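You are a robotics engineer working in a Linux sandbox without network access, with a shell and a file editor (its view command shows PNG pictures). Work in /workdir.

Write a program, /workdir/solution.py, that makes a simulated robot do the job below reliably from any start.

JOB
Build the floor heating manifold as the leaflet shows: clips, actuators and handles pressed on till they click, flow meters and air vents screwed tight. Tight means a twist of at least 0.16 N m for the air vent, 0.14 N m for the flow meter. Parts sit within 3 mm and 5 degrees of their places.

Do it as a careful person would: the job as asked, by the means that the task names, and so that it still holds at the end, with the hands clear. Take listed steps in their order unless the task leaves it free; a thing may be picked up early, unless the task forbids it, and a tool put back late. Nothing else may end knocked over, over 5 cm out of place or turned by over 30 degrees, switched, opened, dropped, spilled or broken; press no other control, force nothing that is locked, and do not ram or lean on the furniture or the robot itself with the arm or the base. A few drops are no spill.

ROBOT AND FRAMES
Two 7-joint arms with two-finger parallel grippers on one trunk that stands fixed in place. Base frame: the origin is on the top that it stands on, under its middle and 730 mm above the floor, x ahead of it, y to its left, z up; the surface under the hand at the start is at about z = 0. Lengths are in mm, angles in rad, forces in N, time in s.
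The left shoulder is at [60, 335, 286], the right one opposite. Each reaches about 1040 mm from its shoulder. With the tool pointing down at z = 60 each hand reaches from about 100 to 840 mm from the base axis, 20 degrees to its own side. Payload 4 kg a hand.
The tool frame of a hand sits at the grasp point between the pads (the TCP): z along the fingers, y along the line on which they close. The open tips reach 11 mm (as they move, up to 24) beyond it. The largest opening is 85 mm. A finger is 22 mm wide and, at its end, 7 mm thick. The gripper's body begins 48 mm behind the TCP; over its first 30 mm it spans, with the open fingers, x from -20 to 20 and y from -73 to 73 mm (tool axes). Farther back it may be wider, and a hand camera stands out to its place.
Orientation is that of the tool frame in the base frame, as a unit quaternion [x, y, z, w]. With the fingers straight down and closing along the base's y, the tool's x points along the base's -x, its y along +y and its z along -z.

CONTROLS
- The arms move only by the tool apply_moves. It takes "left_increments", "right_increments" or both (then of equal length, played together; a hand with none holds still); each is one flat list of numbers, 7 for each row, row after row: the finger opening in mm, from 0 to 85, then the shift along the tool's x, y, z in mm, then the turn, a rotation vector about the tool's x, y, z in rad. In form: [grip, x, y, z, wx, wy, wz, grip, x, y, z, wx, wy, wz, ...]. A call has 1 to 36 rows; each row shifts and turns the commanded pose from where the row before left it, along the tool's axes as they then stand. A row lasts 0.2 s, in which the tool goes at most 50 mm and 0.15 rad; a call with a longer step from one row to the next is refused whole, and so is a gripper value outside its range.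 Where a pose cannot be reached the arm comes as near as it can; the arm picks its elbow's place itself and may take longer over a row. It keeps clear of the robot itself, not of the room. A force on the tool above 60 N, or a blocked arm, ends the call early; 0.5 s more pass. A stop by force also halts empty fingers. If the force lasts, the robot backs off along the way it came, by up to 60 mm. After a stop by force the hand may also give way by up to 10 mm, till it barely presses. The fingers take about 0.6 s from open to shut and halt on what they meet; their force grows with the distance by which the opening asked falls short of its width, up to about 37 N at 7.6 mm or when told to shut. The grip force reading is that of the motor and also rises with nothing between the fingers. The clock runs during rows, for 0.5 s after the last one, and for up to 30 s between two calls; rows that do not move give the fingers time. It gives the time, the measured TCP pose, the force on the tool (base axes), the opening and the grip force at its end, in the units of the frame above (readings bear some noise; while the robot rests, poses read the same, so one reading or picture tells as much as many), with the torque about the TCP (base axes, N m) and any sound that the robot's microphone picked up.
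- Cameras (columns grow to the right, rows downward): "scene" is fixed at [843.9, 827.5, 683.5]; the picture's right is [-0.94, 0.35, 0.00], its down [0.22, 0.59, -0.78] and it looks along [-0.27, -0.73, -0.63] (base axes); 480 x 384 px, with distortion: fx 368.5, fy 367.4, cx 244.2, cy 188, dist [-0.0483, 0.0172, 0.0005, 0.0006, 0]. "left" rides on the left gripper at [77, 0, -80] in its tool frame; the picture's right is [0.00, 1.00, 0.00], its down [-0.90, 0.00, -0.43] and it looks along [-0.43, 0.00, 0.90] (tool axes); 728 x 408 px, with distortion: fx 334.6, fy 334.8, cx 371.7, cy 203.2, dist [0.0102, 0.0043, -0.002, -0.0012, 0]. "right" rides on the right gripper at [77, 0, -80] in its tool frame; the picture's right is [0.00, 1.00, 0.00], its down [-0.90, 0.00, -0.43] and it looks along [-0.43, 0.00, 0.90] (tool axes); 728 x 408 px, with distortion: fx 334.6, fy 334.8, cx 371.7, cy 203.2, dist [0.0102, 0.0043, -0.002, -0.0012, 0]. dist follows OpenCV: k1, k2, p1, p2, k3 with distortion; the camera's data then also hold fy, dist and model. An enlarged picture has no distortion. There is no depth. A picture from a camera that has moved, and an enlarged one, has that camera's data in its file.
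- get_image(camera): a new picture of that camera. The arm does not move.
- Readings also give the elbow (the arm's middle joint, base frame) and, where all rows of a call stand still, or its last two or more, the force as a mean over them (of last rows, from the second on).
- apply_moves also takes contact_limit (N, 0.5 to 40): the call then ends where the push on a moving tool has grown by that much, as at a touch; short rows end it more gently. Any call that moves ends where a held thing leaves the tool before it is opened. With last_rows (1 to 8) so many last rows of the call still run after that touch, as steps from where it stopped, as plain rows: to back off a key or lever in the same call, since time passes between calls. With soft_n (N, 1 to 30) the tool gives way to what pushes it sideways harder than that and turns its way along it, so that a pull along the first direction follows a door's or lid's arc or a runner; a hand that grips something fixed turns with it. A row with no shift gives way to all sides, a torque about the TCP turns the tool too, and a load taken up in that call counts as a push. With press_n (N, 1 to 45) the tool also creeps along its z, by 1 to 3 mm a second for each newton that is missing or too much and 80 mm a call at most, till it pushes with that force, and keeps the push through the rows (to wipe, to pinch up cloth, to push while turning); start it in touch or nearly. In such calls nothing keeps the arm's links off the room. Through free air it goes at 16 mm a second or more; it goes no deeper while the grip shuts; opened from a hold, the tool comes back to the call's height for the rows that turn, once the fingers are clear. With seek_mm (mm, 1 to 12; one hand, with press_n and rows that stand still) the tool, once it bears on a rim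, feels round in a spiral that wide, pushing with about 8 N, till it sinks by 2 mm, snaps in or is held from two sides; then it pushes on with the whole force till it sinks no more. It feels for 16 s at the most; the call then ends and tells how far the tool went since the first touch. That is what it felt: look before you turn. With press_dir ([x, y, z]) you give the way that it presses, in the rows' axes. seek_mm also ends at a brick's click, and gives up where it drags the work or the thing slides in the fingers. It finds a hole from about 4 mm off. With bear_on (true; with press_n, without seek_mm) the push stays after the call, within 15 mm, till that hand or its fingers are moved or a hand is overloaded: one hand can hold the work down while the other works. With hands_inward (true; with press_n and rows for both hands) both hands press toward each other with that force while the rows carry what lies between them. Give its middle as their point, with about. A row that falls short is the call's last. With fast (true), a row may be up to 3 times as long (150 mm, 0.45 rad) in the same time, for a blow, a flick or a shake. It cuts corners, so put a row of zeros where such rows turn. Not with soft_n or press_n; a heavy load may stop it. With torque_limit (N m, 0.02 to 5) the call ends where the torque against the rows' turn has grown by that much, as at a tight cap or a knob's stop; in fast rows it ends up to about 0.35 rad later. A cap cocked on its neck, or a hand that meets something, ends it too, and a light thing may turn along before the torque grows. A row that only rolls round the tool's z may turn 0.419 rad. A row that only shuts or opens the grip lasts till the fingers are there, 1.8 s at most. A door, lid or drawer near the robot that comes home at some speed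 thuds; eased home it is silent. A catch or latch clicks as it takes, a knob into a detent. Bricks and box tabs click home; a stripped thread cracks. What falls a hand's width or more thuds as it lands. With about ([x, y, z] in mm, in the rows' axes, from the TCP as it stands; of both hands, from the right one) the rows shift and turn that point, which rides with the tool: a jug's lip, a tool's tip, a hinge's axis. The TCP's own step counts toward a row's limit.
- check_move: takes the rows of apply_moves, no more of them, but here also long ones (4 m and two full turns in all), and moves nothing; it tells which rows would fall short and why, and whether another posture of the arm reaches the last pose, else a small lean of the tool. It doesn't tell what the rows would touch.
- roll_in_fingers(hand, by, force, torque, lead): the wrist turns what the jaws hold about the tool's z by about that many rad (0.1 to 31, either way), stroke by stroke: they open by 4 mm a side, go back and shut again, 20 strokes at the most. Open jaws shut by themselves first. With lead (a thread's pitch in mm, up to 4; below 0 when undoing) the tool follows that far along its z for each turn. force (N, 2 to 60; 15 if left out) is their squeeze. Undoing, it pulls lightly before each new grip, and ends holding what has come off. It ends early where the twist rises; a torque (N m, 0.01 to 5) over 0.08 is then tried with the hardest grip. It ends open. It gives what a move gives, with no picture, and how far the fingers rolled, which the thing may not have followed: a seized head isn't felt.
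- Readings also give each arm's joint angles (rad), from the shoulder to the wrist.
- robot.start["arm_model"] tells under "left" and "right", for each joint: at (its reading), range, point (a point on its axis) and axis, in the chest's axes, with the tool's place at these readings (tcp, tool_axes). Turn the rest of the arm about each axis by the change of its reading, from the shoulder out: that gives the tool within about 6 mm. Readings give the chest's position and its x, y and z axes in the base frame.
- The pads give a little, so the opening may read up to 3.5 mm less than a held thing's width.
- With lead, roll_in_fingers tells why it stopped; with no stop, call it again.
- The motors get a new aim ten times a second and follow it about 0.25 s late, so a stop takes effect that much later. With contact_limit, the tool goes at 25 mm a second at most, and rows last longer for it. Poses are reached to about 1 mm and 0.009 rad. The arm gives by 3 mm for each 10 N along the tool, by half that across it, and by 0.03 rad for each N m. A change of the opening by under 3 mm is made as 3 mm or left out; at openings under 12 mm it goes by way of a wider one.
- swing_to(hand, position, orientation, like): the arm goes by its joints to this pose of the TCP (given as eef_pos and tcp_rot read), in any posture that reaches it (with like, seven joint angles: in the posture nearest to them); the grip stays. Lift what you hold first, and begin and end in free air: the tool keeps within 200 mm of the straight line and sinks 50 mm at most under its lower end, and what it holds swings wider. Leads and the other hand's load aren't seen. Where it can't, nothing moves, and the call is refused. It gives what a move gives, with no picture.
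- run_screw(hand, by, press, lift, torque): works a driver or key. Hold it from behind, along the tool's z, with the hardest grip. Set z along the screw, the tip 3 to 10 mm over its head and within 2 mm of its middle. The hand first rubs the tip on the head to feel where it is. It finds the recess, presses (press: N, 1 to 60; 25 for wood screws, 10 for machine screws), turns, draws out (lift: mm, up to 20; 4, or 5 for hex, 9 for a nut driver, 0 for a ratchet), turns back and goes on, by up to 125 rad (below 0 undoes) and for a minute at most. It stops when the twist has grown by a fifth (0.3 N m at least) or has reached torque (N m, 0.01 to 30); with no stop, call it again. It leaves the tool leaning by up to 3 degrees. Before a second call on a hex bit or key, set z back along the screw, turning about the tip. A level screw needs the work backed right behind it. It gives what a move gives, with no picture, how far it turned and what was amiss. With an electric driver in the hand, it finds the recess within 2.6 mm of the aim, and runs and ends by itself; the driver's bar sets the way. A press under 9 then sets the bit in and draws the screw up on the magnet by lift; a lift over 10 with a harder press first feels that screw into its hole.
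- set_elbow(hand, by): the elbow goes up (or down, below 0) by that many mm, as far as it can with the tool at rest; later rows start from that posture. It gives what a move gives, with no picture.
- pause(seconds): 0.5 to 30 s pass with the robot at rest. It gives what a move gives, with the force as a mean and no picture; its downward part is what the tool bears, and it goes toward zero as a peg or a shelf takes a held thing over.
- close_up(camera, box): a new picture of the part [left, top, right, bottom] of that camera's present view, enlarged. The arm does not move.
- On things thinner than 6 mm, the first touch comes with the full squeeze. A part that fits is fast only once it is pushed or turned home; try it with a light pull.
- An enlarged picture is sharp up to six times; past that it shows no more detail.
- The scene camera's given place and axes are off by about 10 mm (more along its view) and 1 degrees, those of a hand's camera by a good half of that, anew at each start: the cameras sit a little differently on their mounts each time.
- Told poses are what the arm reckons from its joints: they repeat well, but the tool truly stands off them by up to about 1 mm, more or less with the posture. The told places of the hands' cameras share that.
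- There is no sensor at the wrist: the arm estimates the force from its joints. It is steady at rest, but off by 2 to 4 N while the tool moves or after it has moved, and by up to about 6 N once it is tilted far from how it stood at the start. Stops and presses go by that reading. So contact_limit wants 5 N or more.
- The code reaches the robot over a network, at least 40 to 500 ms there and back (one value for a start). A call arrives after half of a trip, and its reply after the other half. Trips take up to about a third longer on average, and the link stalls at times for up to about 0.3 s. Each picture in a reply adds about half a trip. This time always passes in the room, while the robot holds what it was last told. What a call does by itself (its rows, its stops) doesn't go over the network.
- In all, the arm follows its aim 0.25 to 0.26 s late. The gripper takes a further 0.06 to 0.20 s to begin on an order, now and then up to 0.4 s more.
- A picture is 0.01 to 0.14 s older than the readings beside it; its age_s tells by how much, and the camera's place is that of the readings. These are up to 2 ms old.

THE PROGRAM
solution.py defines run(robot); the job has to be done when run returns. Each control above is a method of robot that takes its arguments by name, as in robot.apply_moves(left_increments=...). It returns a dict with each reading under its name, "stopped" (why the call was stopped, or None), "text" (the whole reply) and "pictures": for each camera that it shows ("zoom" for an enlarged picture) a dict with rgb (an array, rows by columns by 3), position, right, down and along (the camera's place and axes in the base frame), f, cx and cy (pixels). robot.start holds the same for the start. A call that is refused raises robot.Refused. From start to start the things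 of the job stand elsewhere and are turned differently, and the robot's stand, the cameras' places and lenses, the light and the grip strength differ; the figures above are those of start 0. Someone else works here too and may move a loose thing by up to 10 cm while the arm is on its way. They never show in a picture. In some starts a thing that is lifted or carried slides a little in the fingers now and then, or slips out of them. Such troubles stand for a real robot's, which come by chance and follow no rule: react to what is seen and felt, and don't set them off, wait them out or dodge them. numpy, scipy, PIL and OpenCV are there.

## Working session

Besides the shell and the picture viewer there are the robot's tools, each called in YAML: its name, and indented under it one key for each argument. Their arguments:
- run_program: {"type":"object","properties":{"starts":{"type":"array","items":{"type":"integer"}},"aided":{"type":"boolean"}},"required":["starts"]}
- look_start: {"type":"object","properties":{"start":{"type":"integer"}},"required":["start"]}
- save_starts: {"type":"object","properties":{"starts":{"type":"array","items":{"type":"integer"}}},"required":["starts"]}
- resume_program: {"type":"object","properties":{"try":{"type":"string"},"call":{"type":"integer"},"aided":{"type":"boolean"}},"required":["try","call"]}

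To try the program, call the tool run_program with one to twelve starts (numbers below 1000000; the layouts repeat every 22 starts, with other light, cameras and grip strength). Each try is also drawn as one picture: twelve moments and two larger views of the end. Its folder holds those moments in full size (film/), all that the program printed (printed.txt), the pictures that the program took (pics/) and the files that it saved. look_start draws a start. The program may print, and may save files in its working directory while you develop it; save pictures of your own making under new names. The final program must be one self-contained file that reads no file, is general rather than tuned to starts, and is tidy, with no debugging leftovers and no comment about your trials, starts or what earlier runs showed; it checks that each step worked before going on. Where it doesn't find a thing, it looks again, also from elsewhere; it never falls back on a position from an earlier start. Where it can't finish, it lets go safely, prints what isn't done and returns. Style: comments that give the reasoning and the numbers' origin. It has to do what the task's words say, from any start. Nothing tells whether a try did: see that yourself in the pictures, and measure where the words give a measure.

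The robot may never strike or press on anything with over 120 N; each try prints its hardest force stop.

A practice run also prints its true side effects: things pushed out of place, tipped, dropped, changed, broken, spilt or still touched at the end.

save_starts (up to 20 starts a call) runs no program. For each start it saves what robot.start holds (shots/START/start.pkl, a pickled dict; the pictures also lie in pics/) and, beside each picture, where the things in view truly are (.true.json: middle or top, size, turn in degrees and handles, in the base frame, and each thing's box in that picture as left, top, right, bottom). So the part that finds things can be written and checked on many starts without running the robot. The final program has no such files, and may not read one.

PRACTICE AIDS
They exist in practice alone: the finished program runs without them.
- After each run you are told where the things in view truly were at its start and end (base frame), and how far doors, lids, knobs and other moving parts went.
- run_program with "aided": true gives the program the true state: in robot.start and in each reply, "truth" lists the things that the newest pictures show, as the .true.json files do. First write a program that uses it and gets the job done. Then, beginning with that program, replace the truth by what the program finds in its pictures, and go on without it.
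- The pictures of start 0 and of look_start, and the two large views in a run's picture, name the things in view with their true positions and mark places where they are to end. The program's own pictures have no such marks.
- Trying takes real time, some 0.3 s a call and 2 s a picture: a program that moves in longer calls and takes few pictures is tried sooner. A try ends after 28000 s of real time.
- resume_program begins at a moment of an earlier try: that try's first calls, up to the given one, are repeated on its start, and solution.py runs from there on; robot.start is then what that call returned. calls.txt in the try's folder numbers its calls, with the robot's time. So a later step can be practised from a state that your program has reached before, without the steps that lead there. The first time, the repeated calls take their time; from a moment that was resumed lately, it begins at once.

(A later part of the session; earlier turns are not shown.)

```bash
cd /workdir; sed -n 1,300p dev/60_job.py
```

```text
# ---------------------------------------------------------------------------------------------
# The job.
# ---------------------------------------------------------------------------------------------

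@dataclasses.dataclass
class Seat:
    """Where a part goes: on which bar, how far along it, and how high its underside is over the bar's top."""

    kind: Kind
    bar: str
    x: float
    height: float

    def __str__(self):
        return f'{self.kind.name} at {self.x:.0f} mm on the {BARS[self.bar].name}'


SEATS = ([Seat(CLIP, bar, x, -22.3) for bar in BAR_Y for x in (-SADDLE_X, SADDLE_X)]
         + [Seat(METER, 'red', x, 4) for x in PORTS_X]
         + [Seat(VENT, bar, VENT_X, 4) for bar in BAR_Y]
         + [Seat(ACTUATOR, 'blue', x, 4) for x in PORTS_X]
         + [Seat(HANDLES[bar], bar, SPINDLE_X, 6) for bar in BAR_Y]
         + [Seat(THERMOMETERS[bar], bar, POCKET_X, 3) for bar in BAR_Y])

# The wrist's twist reads to about 0.05 N m, so the twist asked for lies well over what counts as tight.
TIGHT = {METER: 0.14 + 0.11, VENT: 0.16 + 0.11}
LANE = -125  # the kit's y along the manifold's front, clear of the plate
ATTEMPTS = 7  # at each step


class Job:
    def __init__(self, robot):
        self.robot, self.bench = robot, None
        self.arms = [Arm(robot, 'left'), Arm(robot, 'right')]
        self.busy = list(self.arms)  # the arms that aren't parked
        self.bars_to_do, self.to_do = list(BAR_Y), list(SEATS)

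    # ----- Moving about -----

    def relief(self):
        return Relief(self.bench, self.bench.besides()) if self.bench and self.bench.bars else Unseen

    def park(self, arm):
        """Takes an arm up and out to its own side."""
        if arm in self.busy:
            yaw = np.clip(arm.sign * wrap(yaw_of(arm.aim @ DOWN) - arm.sign * 2.5) + 2.5, 0.5, 4) * arm.sign
            arm.fly(self.relief(), shift(380, 560 * arm.sign, 330) @ turn(Z, yaw) @ DOWN)
            self.busy.remove(arm)

    def use(self, arm):
        for other in self.arms:
            if other is not arm:
                self.park(other)
        self.busy = [arm]
        return arm

    def hover(self, arm, relief, T, least=45):
        """Goes to above a pose, where the hand and its load are clear of all that is near."""
        top = raised(T, max(relief.rise(T, arm.points) + 14, least))
        self.use(arm).fly(relief, top, T)
        return top[2, 3] - T[2, 3]

    # ----- Looking -----

    def view(self, arm, point, distance, yaw):
        relief, options = self.relief(), []
        for off in (0, -0.3, 0.3, -0.6, 0.6, -1, 1):
            options += [(cost + 2 * abs(off), T) for cost, T in viewpoints(arm, relief, point, distance, [yaw + off])]
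        if not options:
            raise Stuck('a place is out of sight')
        self.use(arm).fly(relief, min(options, key=lambda option: option[0])[1])
        return arm.look()

    def views_round(self, arm, x, y, distance, quarters):
        """Pictures of a place in the kit's frame, with the hand turned outward by so many quarter turns."""
        point, ahead = apply(self.bench.frame, (x, y, MAT_TOP)), yaw_of(self.bench.frame) - np.pi / 2
        return [self.view(arm, point, distance, ahead + arm.sign * quarter * np.pi / 2) for quarter in quarters]

    def survey(self):
        """Finds the plate, calibrates the cameras on it, and finds all the rest."""
        for arm in self.arms:
            arm.slide(raised(arm.aim, max(330 - arm.aim[2, 3], 1)))
        wide, plates = {}, []
        for arm in self.arms:
            places = ((480, 0), (480, 220 * arm.sign), (480, -180 * arm.sign), (640, 0), (330, 0))
            sightings = (find_plate(self.view(arm, np.array([x, y, 0]), 460, 0.4 * arm.sign)) for x, y in places)
            plate = plates[0] if plates else next(filter(None, sightings), None)
            if not plate:
                raise Stuck('the plate is nowhere to be seen')
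            self.bench = Bench(plate)
            views = self.views_round(arm, 0, -40, 430, (0, 1, 2))
            seen = [(view, plate) for view in views if (plate := find_plate(view))]
            if len(seen) < 2:
                raise Stuck('the plate shows too badly to calibrate on')
            plate, _ = calibrate(*zip(*seen))
            wide[arm] = views + self.views_round(arm, 330 * arm.sign, -20, 430, (3, 2, 1, 0))
            fit(plate, wide[arm], (3, 2, 2, 1.5, 1, 0.8, 0.6, 0.5), LEVEL, calibrate=True)
            plates.append(plate)
        views = sum(wide.values(), [])
        for view in views:
            view.forget()
        fit(plates[0], views, doubt=LEVEL)
        self.bench = bench = Bench(plates[0])
        bench.furniture.append(find_leaflet(views, bench)[0])
        middle = [view for arm in self.arms for view in wide[arm][:3]]
        on_rests = [(x, y, BAR_ON_RESTS - 15, 0, 0, 0) for x, y in ((-30, -230), (30, -100))]
        bench.bars = {colour: find_bar(colour, middle, bench, *on_rests) for colour in BAR_Y}
        for bar in bench.bars.values():
            bar.checked = bar.quality > GOOD
        for arm in self.arms:
            self.update(wide[arm][3:], apply(bench.frame, (400 * arm.sign, 0, 0)), 350)
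        self.update(middle, bench.frame[:3, 3], 280)
        # Now that nothing is in doubt below, closer pictures settle how each camera is tilted.
        for arm in self.arms[::-1]:
            close = [self.views_round(arm, x * arm.sign, -30, 220, [quarter])[0] for x, quarter in ((110, 0.5), (-60, 2))]
            fit(Thing(PLATE, bench.plate.T), wide[arm] + close, (1.5, 1, 0.8, 0.6, 0.5), LEVEL, calibrate=True)

    def update(self, views, centre, radius, doubted=()):
        """Brings what is known of the loose parts near a point up to date from new pictures.

        Parts that are still plainly where they were stay; the doubted ones must also beat other poses.
        """
        bench = self.bench
        near = [t for t in bench.loose if np.linalg.norm((t.middle - centre)[:2]) < radius and sum(v.sees(t.middle[None])[0] for v in views) > 1]
        for thing in near:
            refine(thing, [v for v in views if v.sees(thing.middle[None])[0]], bench.besides(thing, bench.woodwork))
        rivals = [t for t in near if t.quality < SURE or t in doubted]
        bench.loose = [t for t in bench.loose if t not in rivals]
        kinds = list(dict.fromkeys(seat.kind for seat in self.to_do))
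        found = find_parts(views, bench, centre, radius, bench.besides(bench.woodwork), kinds, rivals)
        for thing in near + found:
            settle(thing, bench)
        for view in views:
            view.forget()
        # There are no more parts than seats; of more, the least sure are gone from there or never were.
        things = sorted(bench.loose + found, key=lambda t: -t.quality)
        bench.loose = [t for kind in kinds for t in [t for t in things if t.kind is kind][:1 + sum(s.kind is kind for s in self.to_do)]]

    def views_of(self, point):
        """Close pictures of a place from three sides."""
        relief, views = self.relief(), []
        options = {arm: viewpoints(arm, relief, point, 200, np.radians(np.arange(0, 360, 30))) for arm in self.arms}
        arm = min(self.arms, key=lambda arm: sum(sorted([cost for cost, _ in options[arm]] + [9] * 16)[:16]) - 6 * (arm in self.busy))
        if not options[arm]:
            raise Stuck('a place is out of sight')
        self.use(arm).fingers(85)
        for _ in range(3):
            def cost(option):
                apart = [angle_between((option[1] @ Camera.TOLD)[:3, 2], view.pose[:3, 2]) for view in views]
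                return option[0] + 0.1 * np.abs(arm.posture(option[1])[0] - arm.joints).sum() + 8 * sum(max(0.75 - a, 0) for a in apart)

            arm.fly(relief, min(options[arm], key=cost)[1])
            views.append(arm.look())
        return views

    def inspect(self, point, doubted=(), radius=110):
        views = self.views_of(point)
        self.update(views, point, radius, doubted)
        for thing in self.bench.loose:
            thing.checked = np.linalg.norm((thing.middle - point)[:2]) < 25 or thing.checked
        return views

    def candidates(self, kind):
        """The loose parts of a kind, but for those that a close look has hardly borne out."""
        return [t for t in self.bench.loose if t.kind is kind and (t.quality > FAIR or not t.checked)]

    def search(self, kind, thorough):
        """Looks for a missing part, over the whole table."""
        places = [(x, y, 330, 230) for x in (330, -330, 0, -560) for y in (-130, 110)] if thorough else [(x, -20, 400, 350) for x in (330, -360, 0)]
        for x, y, distance, radius in places:
            point = apply(self.bench.frame, (x, y, 0))
            arm = min(self.arms, key=lambda arm: np.linalg.norm(point - arm.shoulder))
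            self.use(arm).fingers(85)
            with contextlib.suppress(Stuck):
                self.update(self.views_round(arm, x, y, distance, (0, 1, 2, 3)), point, radius)
            if self.candidates(kind):
                return True
        return False

    # ----- Taking and putting down -----

    def grip(self, arm, thing, grasp, slack=3.2):
        """Closes the fingers on a thing, which may be slack mm wider than thought; gives how far they came down."""
        bench, kind = self.bench, thing.kind
        thing.checked = False
        self.use(arm).fingers(grasp.opening)
        height = self.hover(arm, self.relief(), thing.T @ grasp.tool)
        # A last look, in the posture of the grasp, takes out the arm's own error and shows if the thing was moved.
        seen = Thing(kind, thing.T)
        refine(seen, [arm.look(thing.middle, 2 * kind.shape.radius + 50)], bench.besides(thing, bench.woodwork), doubt=LEVEL)
        moved = not is_same(kind, seen.T, thing.T, 4, 0.15)
        if seen.quality < (SURE + 0.05 if moved else GOOD + 0.05):
            raise Stuck(f'the {kind.name} is not where it was')
        thing.T = seen.T
        if moved and not any(g.opening == grasp.opening for g in Planner(bench, self.arms, thing).free([grasp])):
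            raise Stuck(f'the {kind.name} has moved too near to something')
        T = raised(thing.T @ grasp.tool, 0.6)  # the arm ends a descent about that much low
        if not arm.is_at(raised(T, height), 2):
            arm.slide(raised(T, height))
        if not arm.slide(T, 4, contact_limit=8) and arm.tool[2, 3] > T[2, 3] + 1.5:
            raise Stuck(f'the hand met something on its way down to the {kind.name}')
        arm.fingers(0)
        if not -3.2 < arm.opening - grasp.width < slack:
            arm.fingers(grasp.opening)
            raise Stuck(f'the fingers missed the {kind.name}')
        # The pads centre the thing between them; the other ways it stays as far off as the tool is.
        off = (inv(arm.tool) @ thing.T @ grasp.tool)[:3, 3] * [1, 0, 1]
        arm.load, arm.grasp = Thing(kind, shift(*off) @ inv(grasp.tool)), grasp
        bench.loose = [t for t in bench.loose if t is not thing]
        return height

    def take(self, arm, thing, grasp):
        height = self.grip(arm, thing, grasp)
        arm.slide(raised(arm.aim, height), 12)

    def check_load(self, arm, hangs=False):
        """Looks whether the load still sits in the fingers as it was taken; if it slid, notes how it sits now.

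        One picture hardly tells distance, but a load that hangs straight down can only have slid along the fingers.
        """
        load = arm.load
        view = arm.look(apply(arm.tool, load.middle), 2 * load.kind.shape.radius + 30)
        view.tool = np.eye(4)
        doubt = np.array([0.2, 0.3, 4, 0.01, 0.01, 0.01] if hangs else [3, 0.5, 3, 0.01, 0.15, 0.01])
        trials = [Thing(load.kind, shift(*down * arm.tool[2, :3] * [-1, 0, -1]) @ load.T) for down in (0, 4, 8, -5)]
        seen = max(trials, key=lambda t: refine(t, [view], doubt=doubt))
        if seen.quality > GOOD and not is_same(load.kind, seen.T, load.T, 1.8, 0.06):
            load.T = seen.T

    def put_down(self, arm, T, by_touch=False):
        """Sets the load down with the tool at about T; by_touch, wherever it meets the ground."""
        goal = T @ inv(arm.grasp.tool)
        height = self.hover(arm, self.relief(), T, 25)
        self.check_load(arm)
        T = goal @ inv(arm.load.T)
        if arm.slide(raised(T, 7), 4, contact_limit=8) or by_touch:
            arm.slide(raised(T, -10 if by_touch else -1.5), 1, contact_limit=5)
        if arm.tool[2, 3] > T[2, 3] + 5 and not by_touch:
            raise Stuck(f'something is in the way of the {arm.load.kind.name}')
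        thing = Thing(arm.load.kind, arm.tool @ arm.load.T)
        settle(thing, self.bench)
        thing.quality, thing.checked = SURE, thing.tilt < 0.1 and not by_touch  # what lies may roll
        self.bench.loose.append(thing)
        self.let_go(arm, max(Relief(self.bench, [thing]).rise(arm.tool, hand_points(arm.grasp.opening)) + 15, height))

    def let_go(self, arm, height):
        arm.load = None
        arm.fingers(arm.grasp.opening)
        if not arm.is_at(arm.aim, 1.2):  # what was left of a push has let the tool spring forward
            arm.aim = arm.tool
        arm.slide(raised(arm.aim, height), 12)

    def shift_part(self, plan, thing):
        _, arm, grasp, T = plan
        self.take(arm, thing, grasp)
        self.put_down(arm, T)

    def recover(self):
        """After a mishap: puts down what a hand still holds, lifts it clear, and looks for what it lost."""
        for arm in list(self.busy):
            if arm.load and arm.load.kind not in LOOSE:
                arm.slide(raised(arm.aim, -60), 2.5, contact_limit=8)
                self.bench.bars[arm.load.kind.colour].T = arm.tool @ arm.load.T
                self.let_go(arm, 60)
            arm.slide(raised(arm.aim, np.clip(self.relief().rise(arm.aim, arm.points) + 15, 1, 150)), 8)
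            if arm.load:
                self.put_aside(arm)
            elif arm.lost:
                lost, arm.lost = arm.lost, None
                self.look_for(lost)

    def put_aside(self, arm):
        thing = Thing(arm.load.kind, arm.tool @ arm.load.T)
        ups = np.vstack([Z, *thing.kind.sides])
        arm.grasp = dataclasses.replace(arm.grasp, tool=inv(arm.load.T), up=ups[(ups @ arm.load.T[2, :3]).argmin()])
        planner = Planner(self.bench, self.arms, thing)
        spots = [spot for spot in planner.spots(arm, thing.middle) if np.linalg.norm((spot[1] - thing.middle)[:2]) > 50]
        T = planner.put_downs(arm, arm.grasp, spots)[0] if spots else None
        if T is None:
            raise Stuck(f'there is no free place for the {thing.kind.name}')
        self.put_down(arm, T, by_touch=True)

    def look_for(self, lost):
        """Looks below where a thing left the fingers; over its seat, it may have dropped onto that."""
        if lost.kind not in LOOSE:
            self.bench.bars[lost.kind.colour].T = lost.T
            return
        views, seat = self.inspect(lost.middle * [1, 1, 0] + 30 * Z, radius=160), self.to_do[0]
        if seat.kind is lost.kind and np.linalg.norm((lost.T - self.home(seat))[:2, 3]) < 40:
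            part = self.on_seat(seat, views)
            self.bench.loose += [part] * part.checked

    def on_seat(self, seat, views):
        """The part that best fits some pictures on or just over a seat."""
        part = max((Thing(seat.kind, raised(self.home(seat), z)) for z in (0, 5, 10, 16)), key=lambda t: refine(t, views, self.bench.fixed))
        part.checked = bool(part.quality > FAIR + 0.05)
        return part

    # ----- Getting a part ready -----
```

```bash
cd /workdir; sed -n 300,600p dev/60_job.py
```

```text
    def fetch(self, seat):
        """Gets a part for a seat into a hand, upright and held from above; gives that arm."""
        bench, kind = self.bench, seat.kind
        for _ in range(12):
            if not (self.candidates(kind) or self.search(kind, False)):
                self.search(kind, True)
            things = self.candidates(kind) or [t for t in bench.loose if t.kind is kind]
            if not things:
                raise Stuck(f'no {kind.name} is to be found')
            thing = min(things, key=lambda t: self.effort(t, seat)) if len(things) > 1 else things[0]
            if not thing.checked:
                self.inspect(thing.middle, [thing])
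                continue
            planner = Planner(bench, self.arms, thing)
            picks = self.top_picks(planner, seat)
            if picks:
                _, arm, grasp = picks[0]
                self.take(arm, thing, grasp)
                return arm
            plan = self.next_move(planner, self.home(seat)[:3, 3])
            if plan:
                self.shift_part(plan, thing)
            else:
                self.make_room(thing)
        raise Stuck(f'no {kind.name} could be stood up')

    def next_move(self, planner, toward):
        """The move that stands a part up, or else one that lays it where that is easier."""
        sides = planner.thing.kind.sides
        stand = planner.move(Z, toward)
        if not len(sides) or (stand and stand[0] < 10):
            return stand
        lay = planner.move(sides, toward)
        return lay if lay and (not stand or lay[0] + 4 < stand[0]) else stand

    def take_away(self, thing):
        """Does the next thing toward getting a part out of the way; tells whether there is any."""
        plan = self.next_move(Planner(self.bench, self.arms, thing), thing.middle)
        if plan and thing.checked:
            self.shift_part(plan, thing)
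        elif plan:
            self.inspect(thing.middle, [thing])
        return bool(plan)

    def make_room(self, thing):
        """Takes away the nearest neighbour that can be taken."""
        near = sorted((t for t in self.bench.loose if t is not thing), key=lambda t: np.linalg.norm(t.middle - thing.middle))
        if not any(self.take_away(other) for other in near[:3]):
            thing.checked = False
            raise Stuck(f'there is no way to take the {thing.kind.name}')

    def clear_site(self):
        """Takes away the parts that the bars' ends would lie on or cover."""
        bench = self.bench
        self.inspect(apply(bench.frame, (SPINDLE_X, 0, 30)))
        for _ in range(12):
            sites = [((-242, 180), (y - 38, y + 38)) for y in BAR_Y.values()]
            things = [t for t in bench.loose if t.quality > FAIR and any(bench.within(apply(t.T, t.kind.shape.corners), site).any() for site in sites)]
            if not things:
                return
            if not any(self.take_away(thing) for thing in things):
                self.make_room(things[0])

    def top_picks(self, planner, seat):
        def also(arm, grasp):
            T = planner.thing.T @ grasp.tool
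            turning = np.abs(arm.posture(T)[0] - arm.joints).sum()
            return self.tool_at_seat(arm, T, seat)[0] + 0.05 * turning + 0.6 * (arm not in self.busy)

        return planner.picks(top_grasps(seat.kind), also) if planner.thing.tilt < 0.45 else []

    def tool_at_seat(self, arm, taken, seat):
        """The cost and the pose of holding a part at its seat, closing across the bar; a dial keeps its turn."""
        weight = 10 if seat.kind in THERMOMETERS.values() else 0.1
        poses = [self.home(seat) @ shift(z=seat.kind.hold[0]) @ turn(Z, a) @ DOWN for a in (0, np.pi)]
        return min(((arm.cost(raised(T, 60), T) + weight * angle_between(T[:3, 0], taken[:3, 0]), T) for T in poses), key=lambda o: o[0])

    def effort(self, thing, seat):
        """About how hard a part is to get at; one that has just been checked is preferred, a doubtful one isn't."""
        planner = Planner(self.bench, self.arms, thing)
        plan = (0,) if self.top_picks(planner, seat) else planner.move(Z, self.home(seat)[:3, 3]) or (20 + thing.tilt,)
        return plan[0] + 100 * max(SURE - thing.quality, 0) - 3 * thing.checked

    # ----- Fitting -----

    def home(self, seat):
        return self.bench.bars[seat.bar].T @ shift(seat.x, 0, seat.height)

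    def take_bar(self, colour, home):
        bench = self.bench
        bar = bench.bars[colour]
        if not bar.checked:  # it was dropped or laid badly, and may lie any way near where it was last
            y = bench.local(bar.middle)[1]
            views = self.views_round(self.use(self.busy[0]), -28, y, 360, (0, 1, 2, 3))
            refine(bar, views, spreads=(8, 5, 3, 2, 1.2, 0.8, 0.5))
            found = find_bar(colour, views, bench, (-40, y - 80, 28, -2, -0.12, -0.25), (40, y + 80, 85, 2, 0.12, 0.25))
            bar = bench.bars[colour] = max(bar, found, key=lambda t: t.quality)
        options = []
        for grasp in itertools.islice(Planner(bench, self.arms, bar).free(bar_grasps(bar)), 12):
            squared = TUBE @ tip_onto(grasp.tool[:3, 2], -Z) @ inv(TUBE) @ grasp.tool
            options += [(grasp.cost + arm.cost(bar.T @ grasp.tool, raised(home @ squared, 40), home @ squared) - (arm in self.busy), arm, grasp, squared)
                        for arm in self.arms]
        cost, arm, grasp, squared = min(options, key=lambda option: option[0], default=[UNREACHABLE] * 4)
        if cost > UNREACHABLE - 2:
            raise Stuck(f'there is no way to take the {bar.kind.name}')
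        self.grip(arm, bar, grasp, 13)
        arm.load.T = arm.load.T @ grasp.tool @ inv(squared)
        return arm

    def lay_bar(self, colour):
        """Lifts a bar into its saddles.  It weighs 8 N, so it goes slowly and just clear of what lies below."""
        bench, home = self.bench, self.bench.frame @ shift(0, BAR_Y[colour], BAR_IN_SADDLES)
        arm = self.take_bar(colour, home)
        bar = bench.bars[colour]
        relief, points = Relief(bench, bench.besides(bar)), arm.points
        way = inv(arm.aim) @ home @ inv(arm.load.T)
        poses = [arm.aim @ nudge(x) for x in np.linspace(np.zeros(6), [*way[:3, 3], *rotvec(way)], 34)]
        poses = [raised(T, max(relief.rise(T, points) + 6, 0)) for T in poses]
        arm.slide(poses[0], 5)
        arm.trace(poses[1:], contact_limit=15)
        self.check_load(arm)
        T = home @ inv(arm.load.T)
        arm.slide(raised(T, max(arm.tool[2, 3] - T[2, 3], 24)), 5)  # its underside clears the saddles' cheeks from 18 mm on
        arm.slide(raised(T, -5), 2.5, contact_limit=8)
        arm.slide(raised(arm.aim, -1))
        self.let_go(arm, 100)
        bar.T = home
        refine(bar, [arm.look()], doubt=LEVEL, spreads=(5, 3, 2, 1.2, 0.8, 0.5))
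        if bar.quality < GOOD or not is_same(bar.kind, bar.T, home, 1.8, 0.02):
            raise Stuck(f'the {bar.kind.name} lies off its place')

    def seat_in(self, view, seat, part):
        """A seat's pose as one picture shows it, which takes out the arm's error in that posture."""
        bars = [Thing(BARS[seat.bar], self.bench.bars[seat.bar].T @ shift(x)) for x in (0, -2, 2)]
        doubt = np.array([1.5, 1.5, 0.2, 0.001, 0.001, 0.002])
        shares = [fit(bar, [view], (2, 1.5, 1, 0.7, 0.5, 0.5), doubt, self.bench.fitted + [part]) for bar in bars]
        return bars[np.argmax(np.add(shares, (0.05, 0, 0)))].T @ shift(seat.x, 0, seat.height)

    def skirt(self, arm, relief, T):
        """Carries a part along the manifold's front rather than over it, where it could fall out of reach."""
        (x0, y0, _), (x1, y1, _) = self.bench.local([arm.tool[:3, 3], T[:3, 3]])
        top = raised(T, relief.rise(T, arm.points) + 14)
        for x, y in [(x0, LANE)] * bool(y0 > LANE + 30) + [(x1, LANE)]:
            W = shift(*self.bench.frame[:3, :2] @ (x - x1, y - y1)) @ top
            if max(x0, x1) > -130 and relief.rise(W, arm.points) < -10 and arm.cost(W, T) < 3:
                arm.fly(relief, W, T)

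    def mount(self, arm, seat):
        """Puts the part in a hand on its seat and makes it fast."""
        bench, kind, load, home = self.bench, seat.kind, arm.load, self.home(seat)
        load.T = load.T @ arm.grasp.tool @ inv(top_grasps(kind)[0].tool)  # the same pose, but for the part's symmetry
        arm.grasp = top_grasps(kind)[0]
        T, relief = self.tool_at_seat(arm, arm.aim, seat)[1], self.relief()
        spin = inv(home) @ T @ inv(arm.grasp.tool)
        if kind not in (CLIP, METER, VENT):
            self.skirt(arm, relief, T)
        height = self.hover(arm, relief, T, 30)
        self.check_load(arm, hangs=True)
        T = self.seat_in(arm.look(home[:3, 3], 150), seat, Thing(kind, arm.tool @ load.T)) @ spin @ inv(load.T)
        if not arm.slide(raised(T, 22), 5, contact_limit=8):  # no stud or pocket stands over 17 mm high
            raise Stuck(f'something is in the way of the {kind.name}')
        arm.centre(T)
        arm.clicked = False
        arm.slide(raised(arm.aim, T[2, 3] - 2 - arm.tool[2, 3]), 1.6, contact_limit=5)
        if kind in TIGHT:
            self.screw(arm, T, TIGHT[kind])
        elif kind in THERMOMETERS.values():
            arm.stay(2, press_n=5)  # it is a loose fit
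            self.seek(arm, T, 5)
        else:
            self.press(arm, T)
        self.let_go(arm, height + 5)
        self.confirm(arm, seat)
        bench.fitted.append(Thing(kind, home))

    def confirm(self, arm, seat):
        """Looks whether a part has stayed on its seat; in doubt, from three more sides."""
        home = self.home(seat)
        view = arm.look(home[:3, 3], 150)
        home = self.seat_in(view, seat, Thing(seat.kind, home))
        part = Thing(seat.kind, home)
        refine(part, [view], self.bench.fixed, doubt=np.array([0.5, 0.5, 3, 0.03, 0.03, 0.1]))
        if part.quality < FAIR or not is_same(seat.kind, part.T, home, 2.5, 0.07):
            part = self.on_seat(seat, self.views_of(home[:3, 3]))
            if part.quality < GOOD or not is_same(seat.kind, part.T, home, 3, 0.09):
                self.bench.loose += [part] * part.checked
                raise Stuck(f'the {seat.kind.name} does not sit on its seat')

    def seek(self, arm, T, gap):
        """If a part stops more than gap mm above its place: presses lightly, and then feels round for the seat."""
        def is_high():
            return arm.tool[2, 3] > T[2, 3] + gap

        if is_high():
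            arm.stay(2, press_n=6)
            if is_high():
                arm.stay(3, press_n=9, seek_mm=3)  # a wider circle would lever the bar out of its clips
            missed = is_high()
            arm.stay(2, press_n=2)
            if missed:
                raise Stuck(f'the {arm.load.kind.name} does not find its seat')

    def press(self, arm, T):
        """Presses a part on, harder and harder, till it clicks."""
        self.seek(arm, T, 3.5)
        for force in (25, 36, 45):
            if not arm.clicked:
                arm.stay(5, press_n=force)
        if not arm.clicked:  # the force reads up to 4 N high; 3 mm more of the arm's give make 10 N
            arm.play([(0, 0, 1, 0, 0, 0)] * 3 + [np.zeros(6)] * 2)
        arm.stay(5, press_n=2)
        if not arm.clicked:
            raise Stuck(f'the {arm.load.kind.name} does not click')

    def screw(self, arm, T, torque):
        """Turns a part till the twist rises to torque.  Its thread has three turns of 1.5 mm: 18.8 rad."""
        self.seek(arm, T, 6)
        total = 0
        for _ in range(4):
            angle, tight = arm.roll(31, torque=torque, lead=1.5)
            total += angle
            if tight and total > 16:
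                return
            if total > 30:
                break
        for _ in range(2):  # it has jammed or never caught, so it comes off again
            arm.roll(-12, lead=-1.5)
        raise Stuck(f'the {arm.load.kind.name} does not go tight')

    def press_again(self, seat):
        """Presses on a fitted clip with the shut fingers."""
        arm, (_, T) = min(((arm, self.tool_at_seat(arm, arm.aim, seat)) for arm in self.arms), key=lambda o: o[1][0] - (o[0] in self.busy))
        T = raised(T, tip_of(0))
        self.use(arm).fingers(0)
        height = self.hover(arm, self.relief(), T, 20)
        arm.slide(raised(T, -2), 2.5, contact_limit=5)
        arm.stay(5, press_n=42)
        arm.slide(raised(arm.aim, height + 12), 6)

    def persist(self, what, step):
        """Does a step, with new attempts after mishaps."""
        for attempt in range(ATTEMPTS):
            try:
                if attempt:
                    self.recover()
                return step()
            except Stuck as why:
                print(f'{what}: {why}')
        raise Stuck(f'{what}: gave up')

    def work(self):
        if not self.bench:
            self.persist('survey', self.survey)
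        if len(self.bars_to_do) == 2:
            self.persist('clearing', self.clear_site)
        for colour in list(self.bars_to_do):
            self.persist(BARS[colour].name, lambda: self.lay_bar(colour))
            self.bars_to_do.remove(colour)
        self.bench.reserved = (-280, 220), (LANE, 130)
        for seat in list(self.to_do):
            self.persist(seat, lambda: self.mount(self.fetch(seat), seat))
            self.to_do.remove(seat)
            if any(arm.popped for arm in self.arms):  # a clip was heard to let go
                for clip in (s for s in SEATS if s.kind is CLIP and s not in self.to_do):
                    self.persist(clip, lambda: self.press_again(clip))
                for arm in self.arms:
                    arm.popped = False

    def leave(self):
        """Puts down what a hand may still hold, and takes both hands away."""
        with contextlib.suppress(Stuck):
            if any(arm.load for arm in self.arms):
                self.recover()
        for arm in self.arms:
            with contextlib.suppress(Stuck):
                self.park(arm)


def run(robot):
    job = Job(robot)
    try:
        job.work()
    except Stuck as why:
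        print(why)
    job.leave()
    undone = [BARS[colour].name for colour in job.bars_to_do] + [str(seat) for seat in job.to_do]
    print('Not done: ' + '; '.join(undone) if undone else 'The manifold is built.')
```

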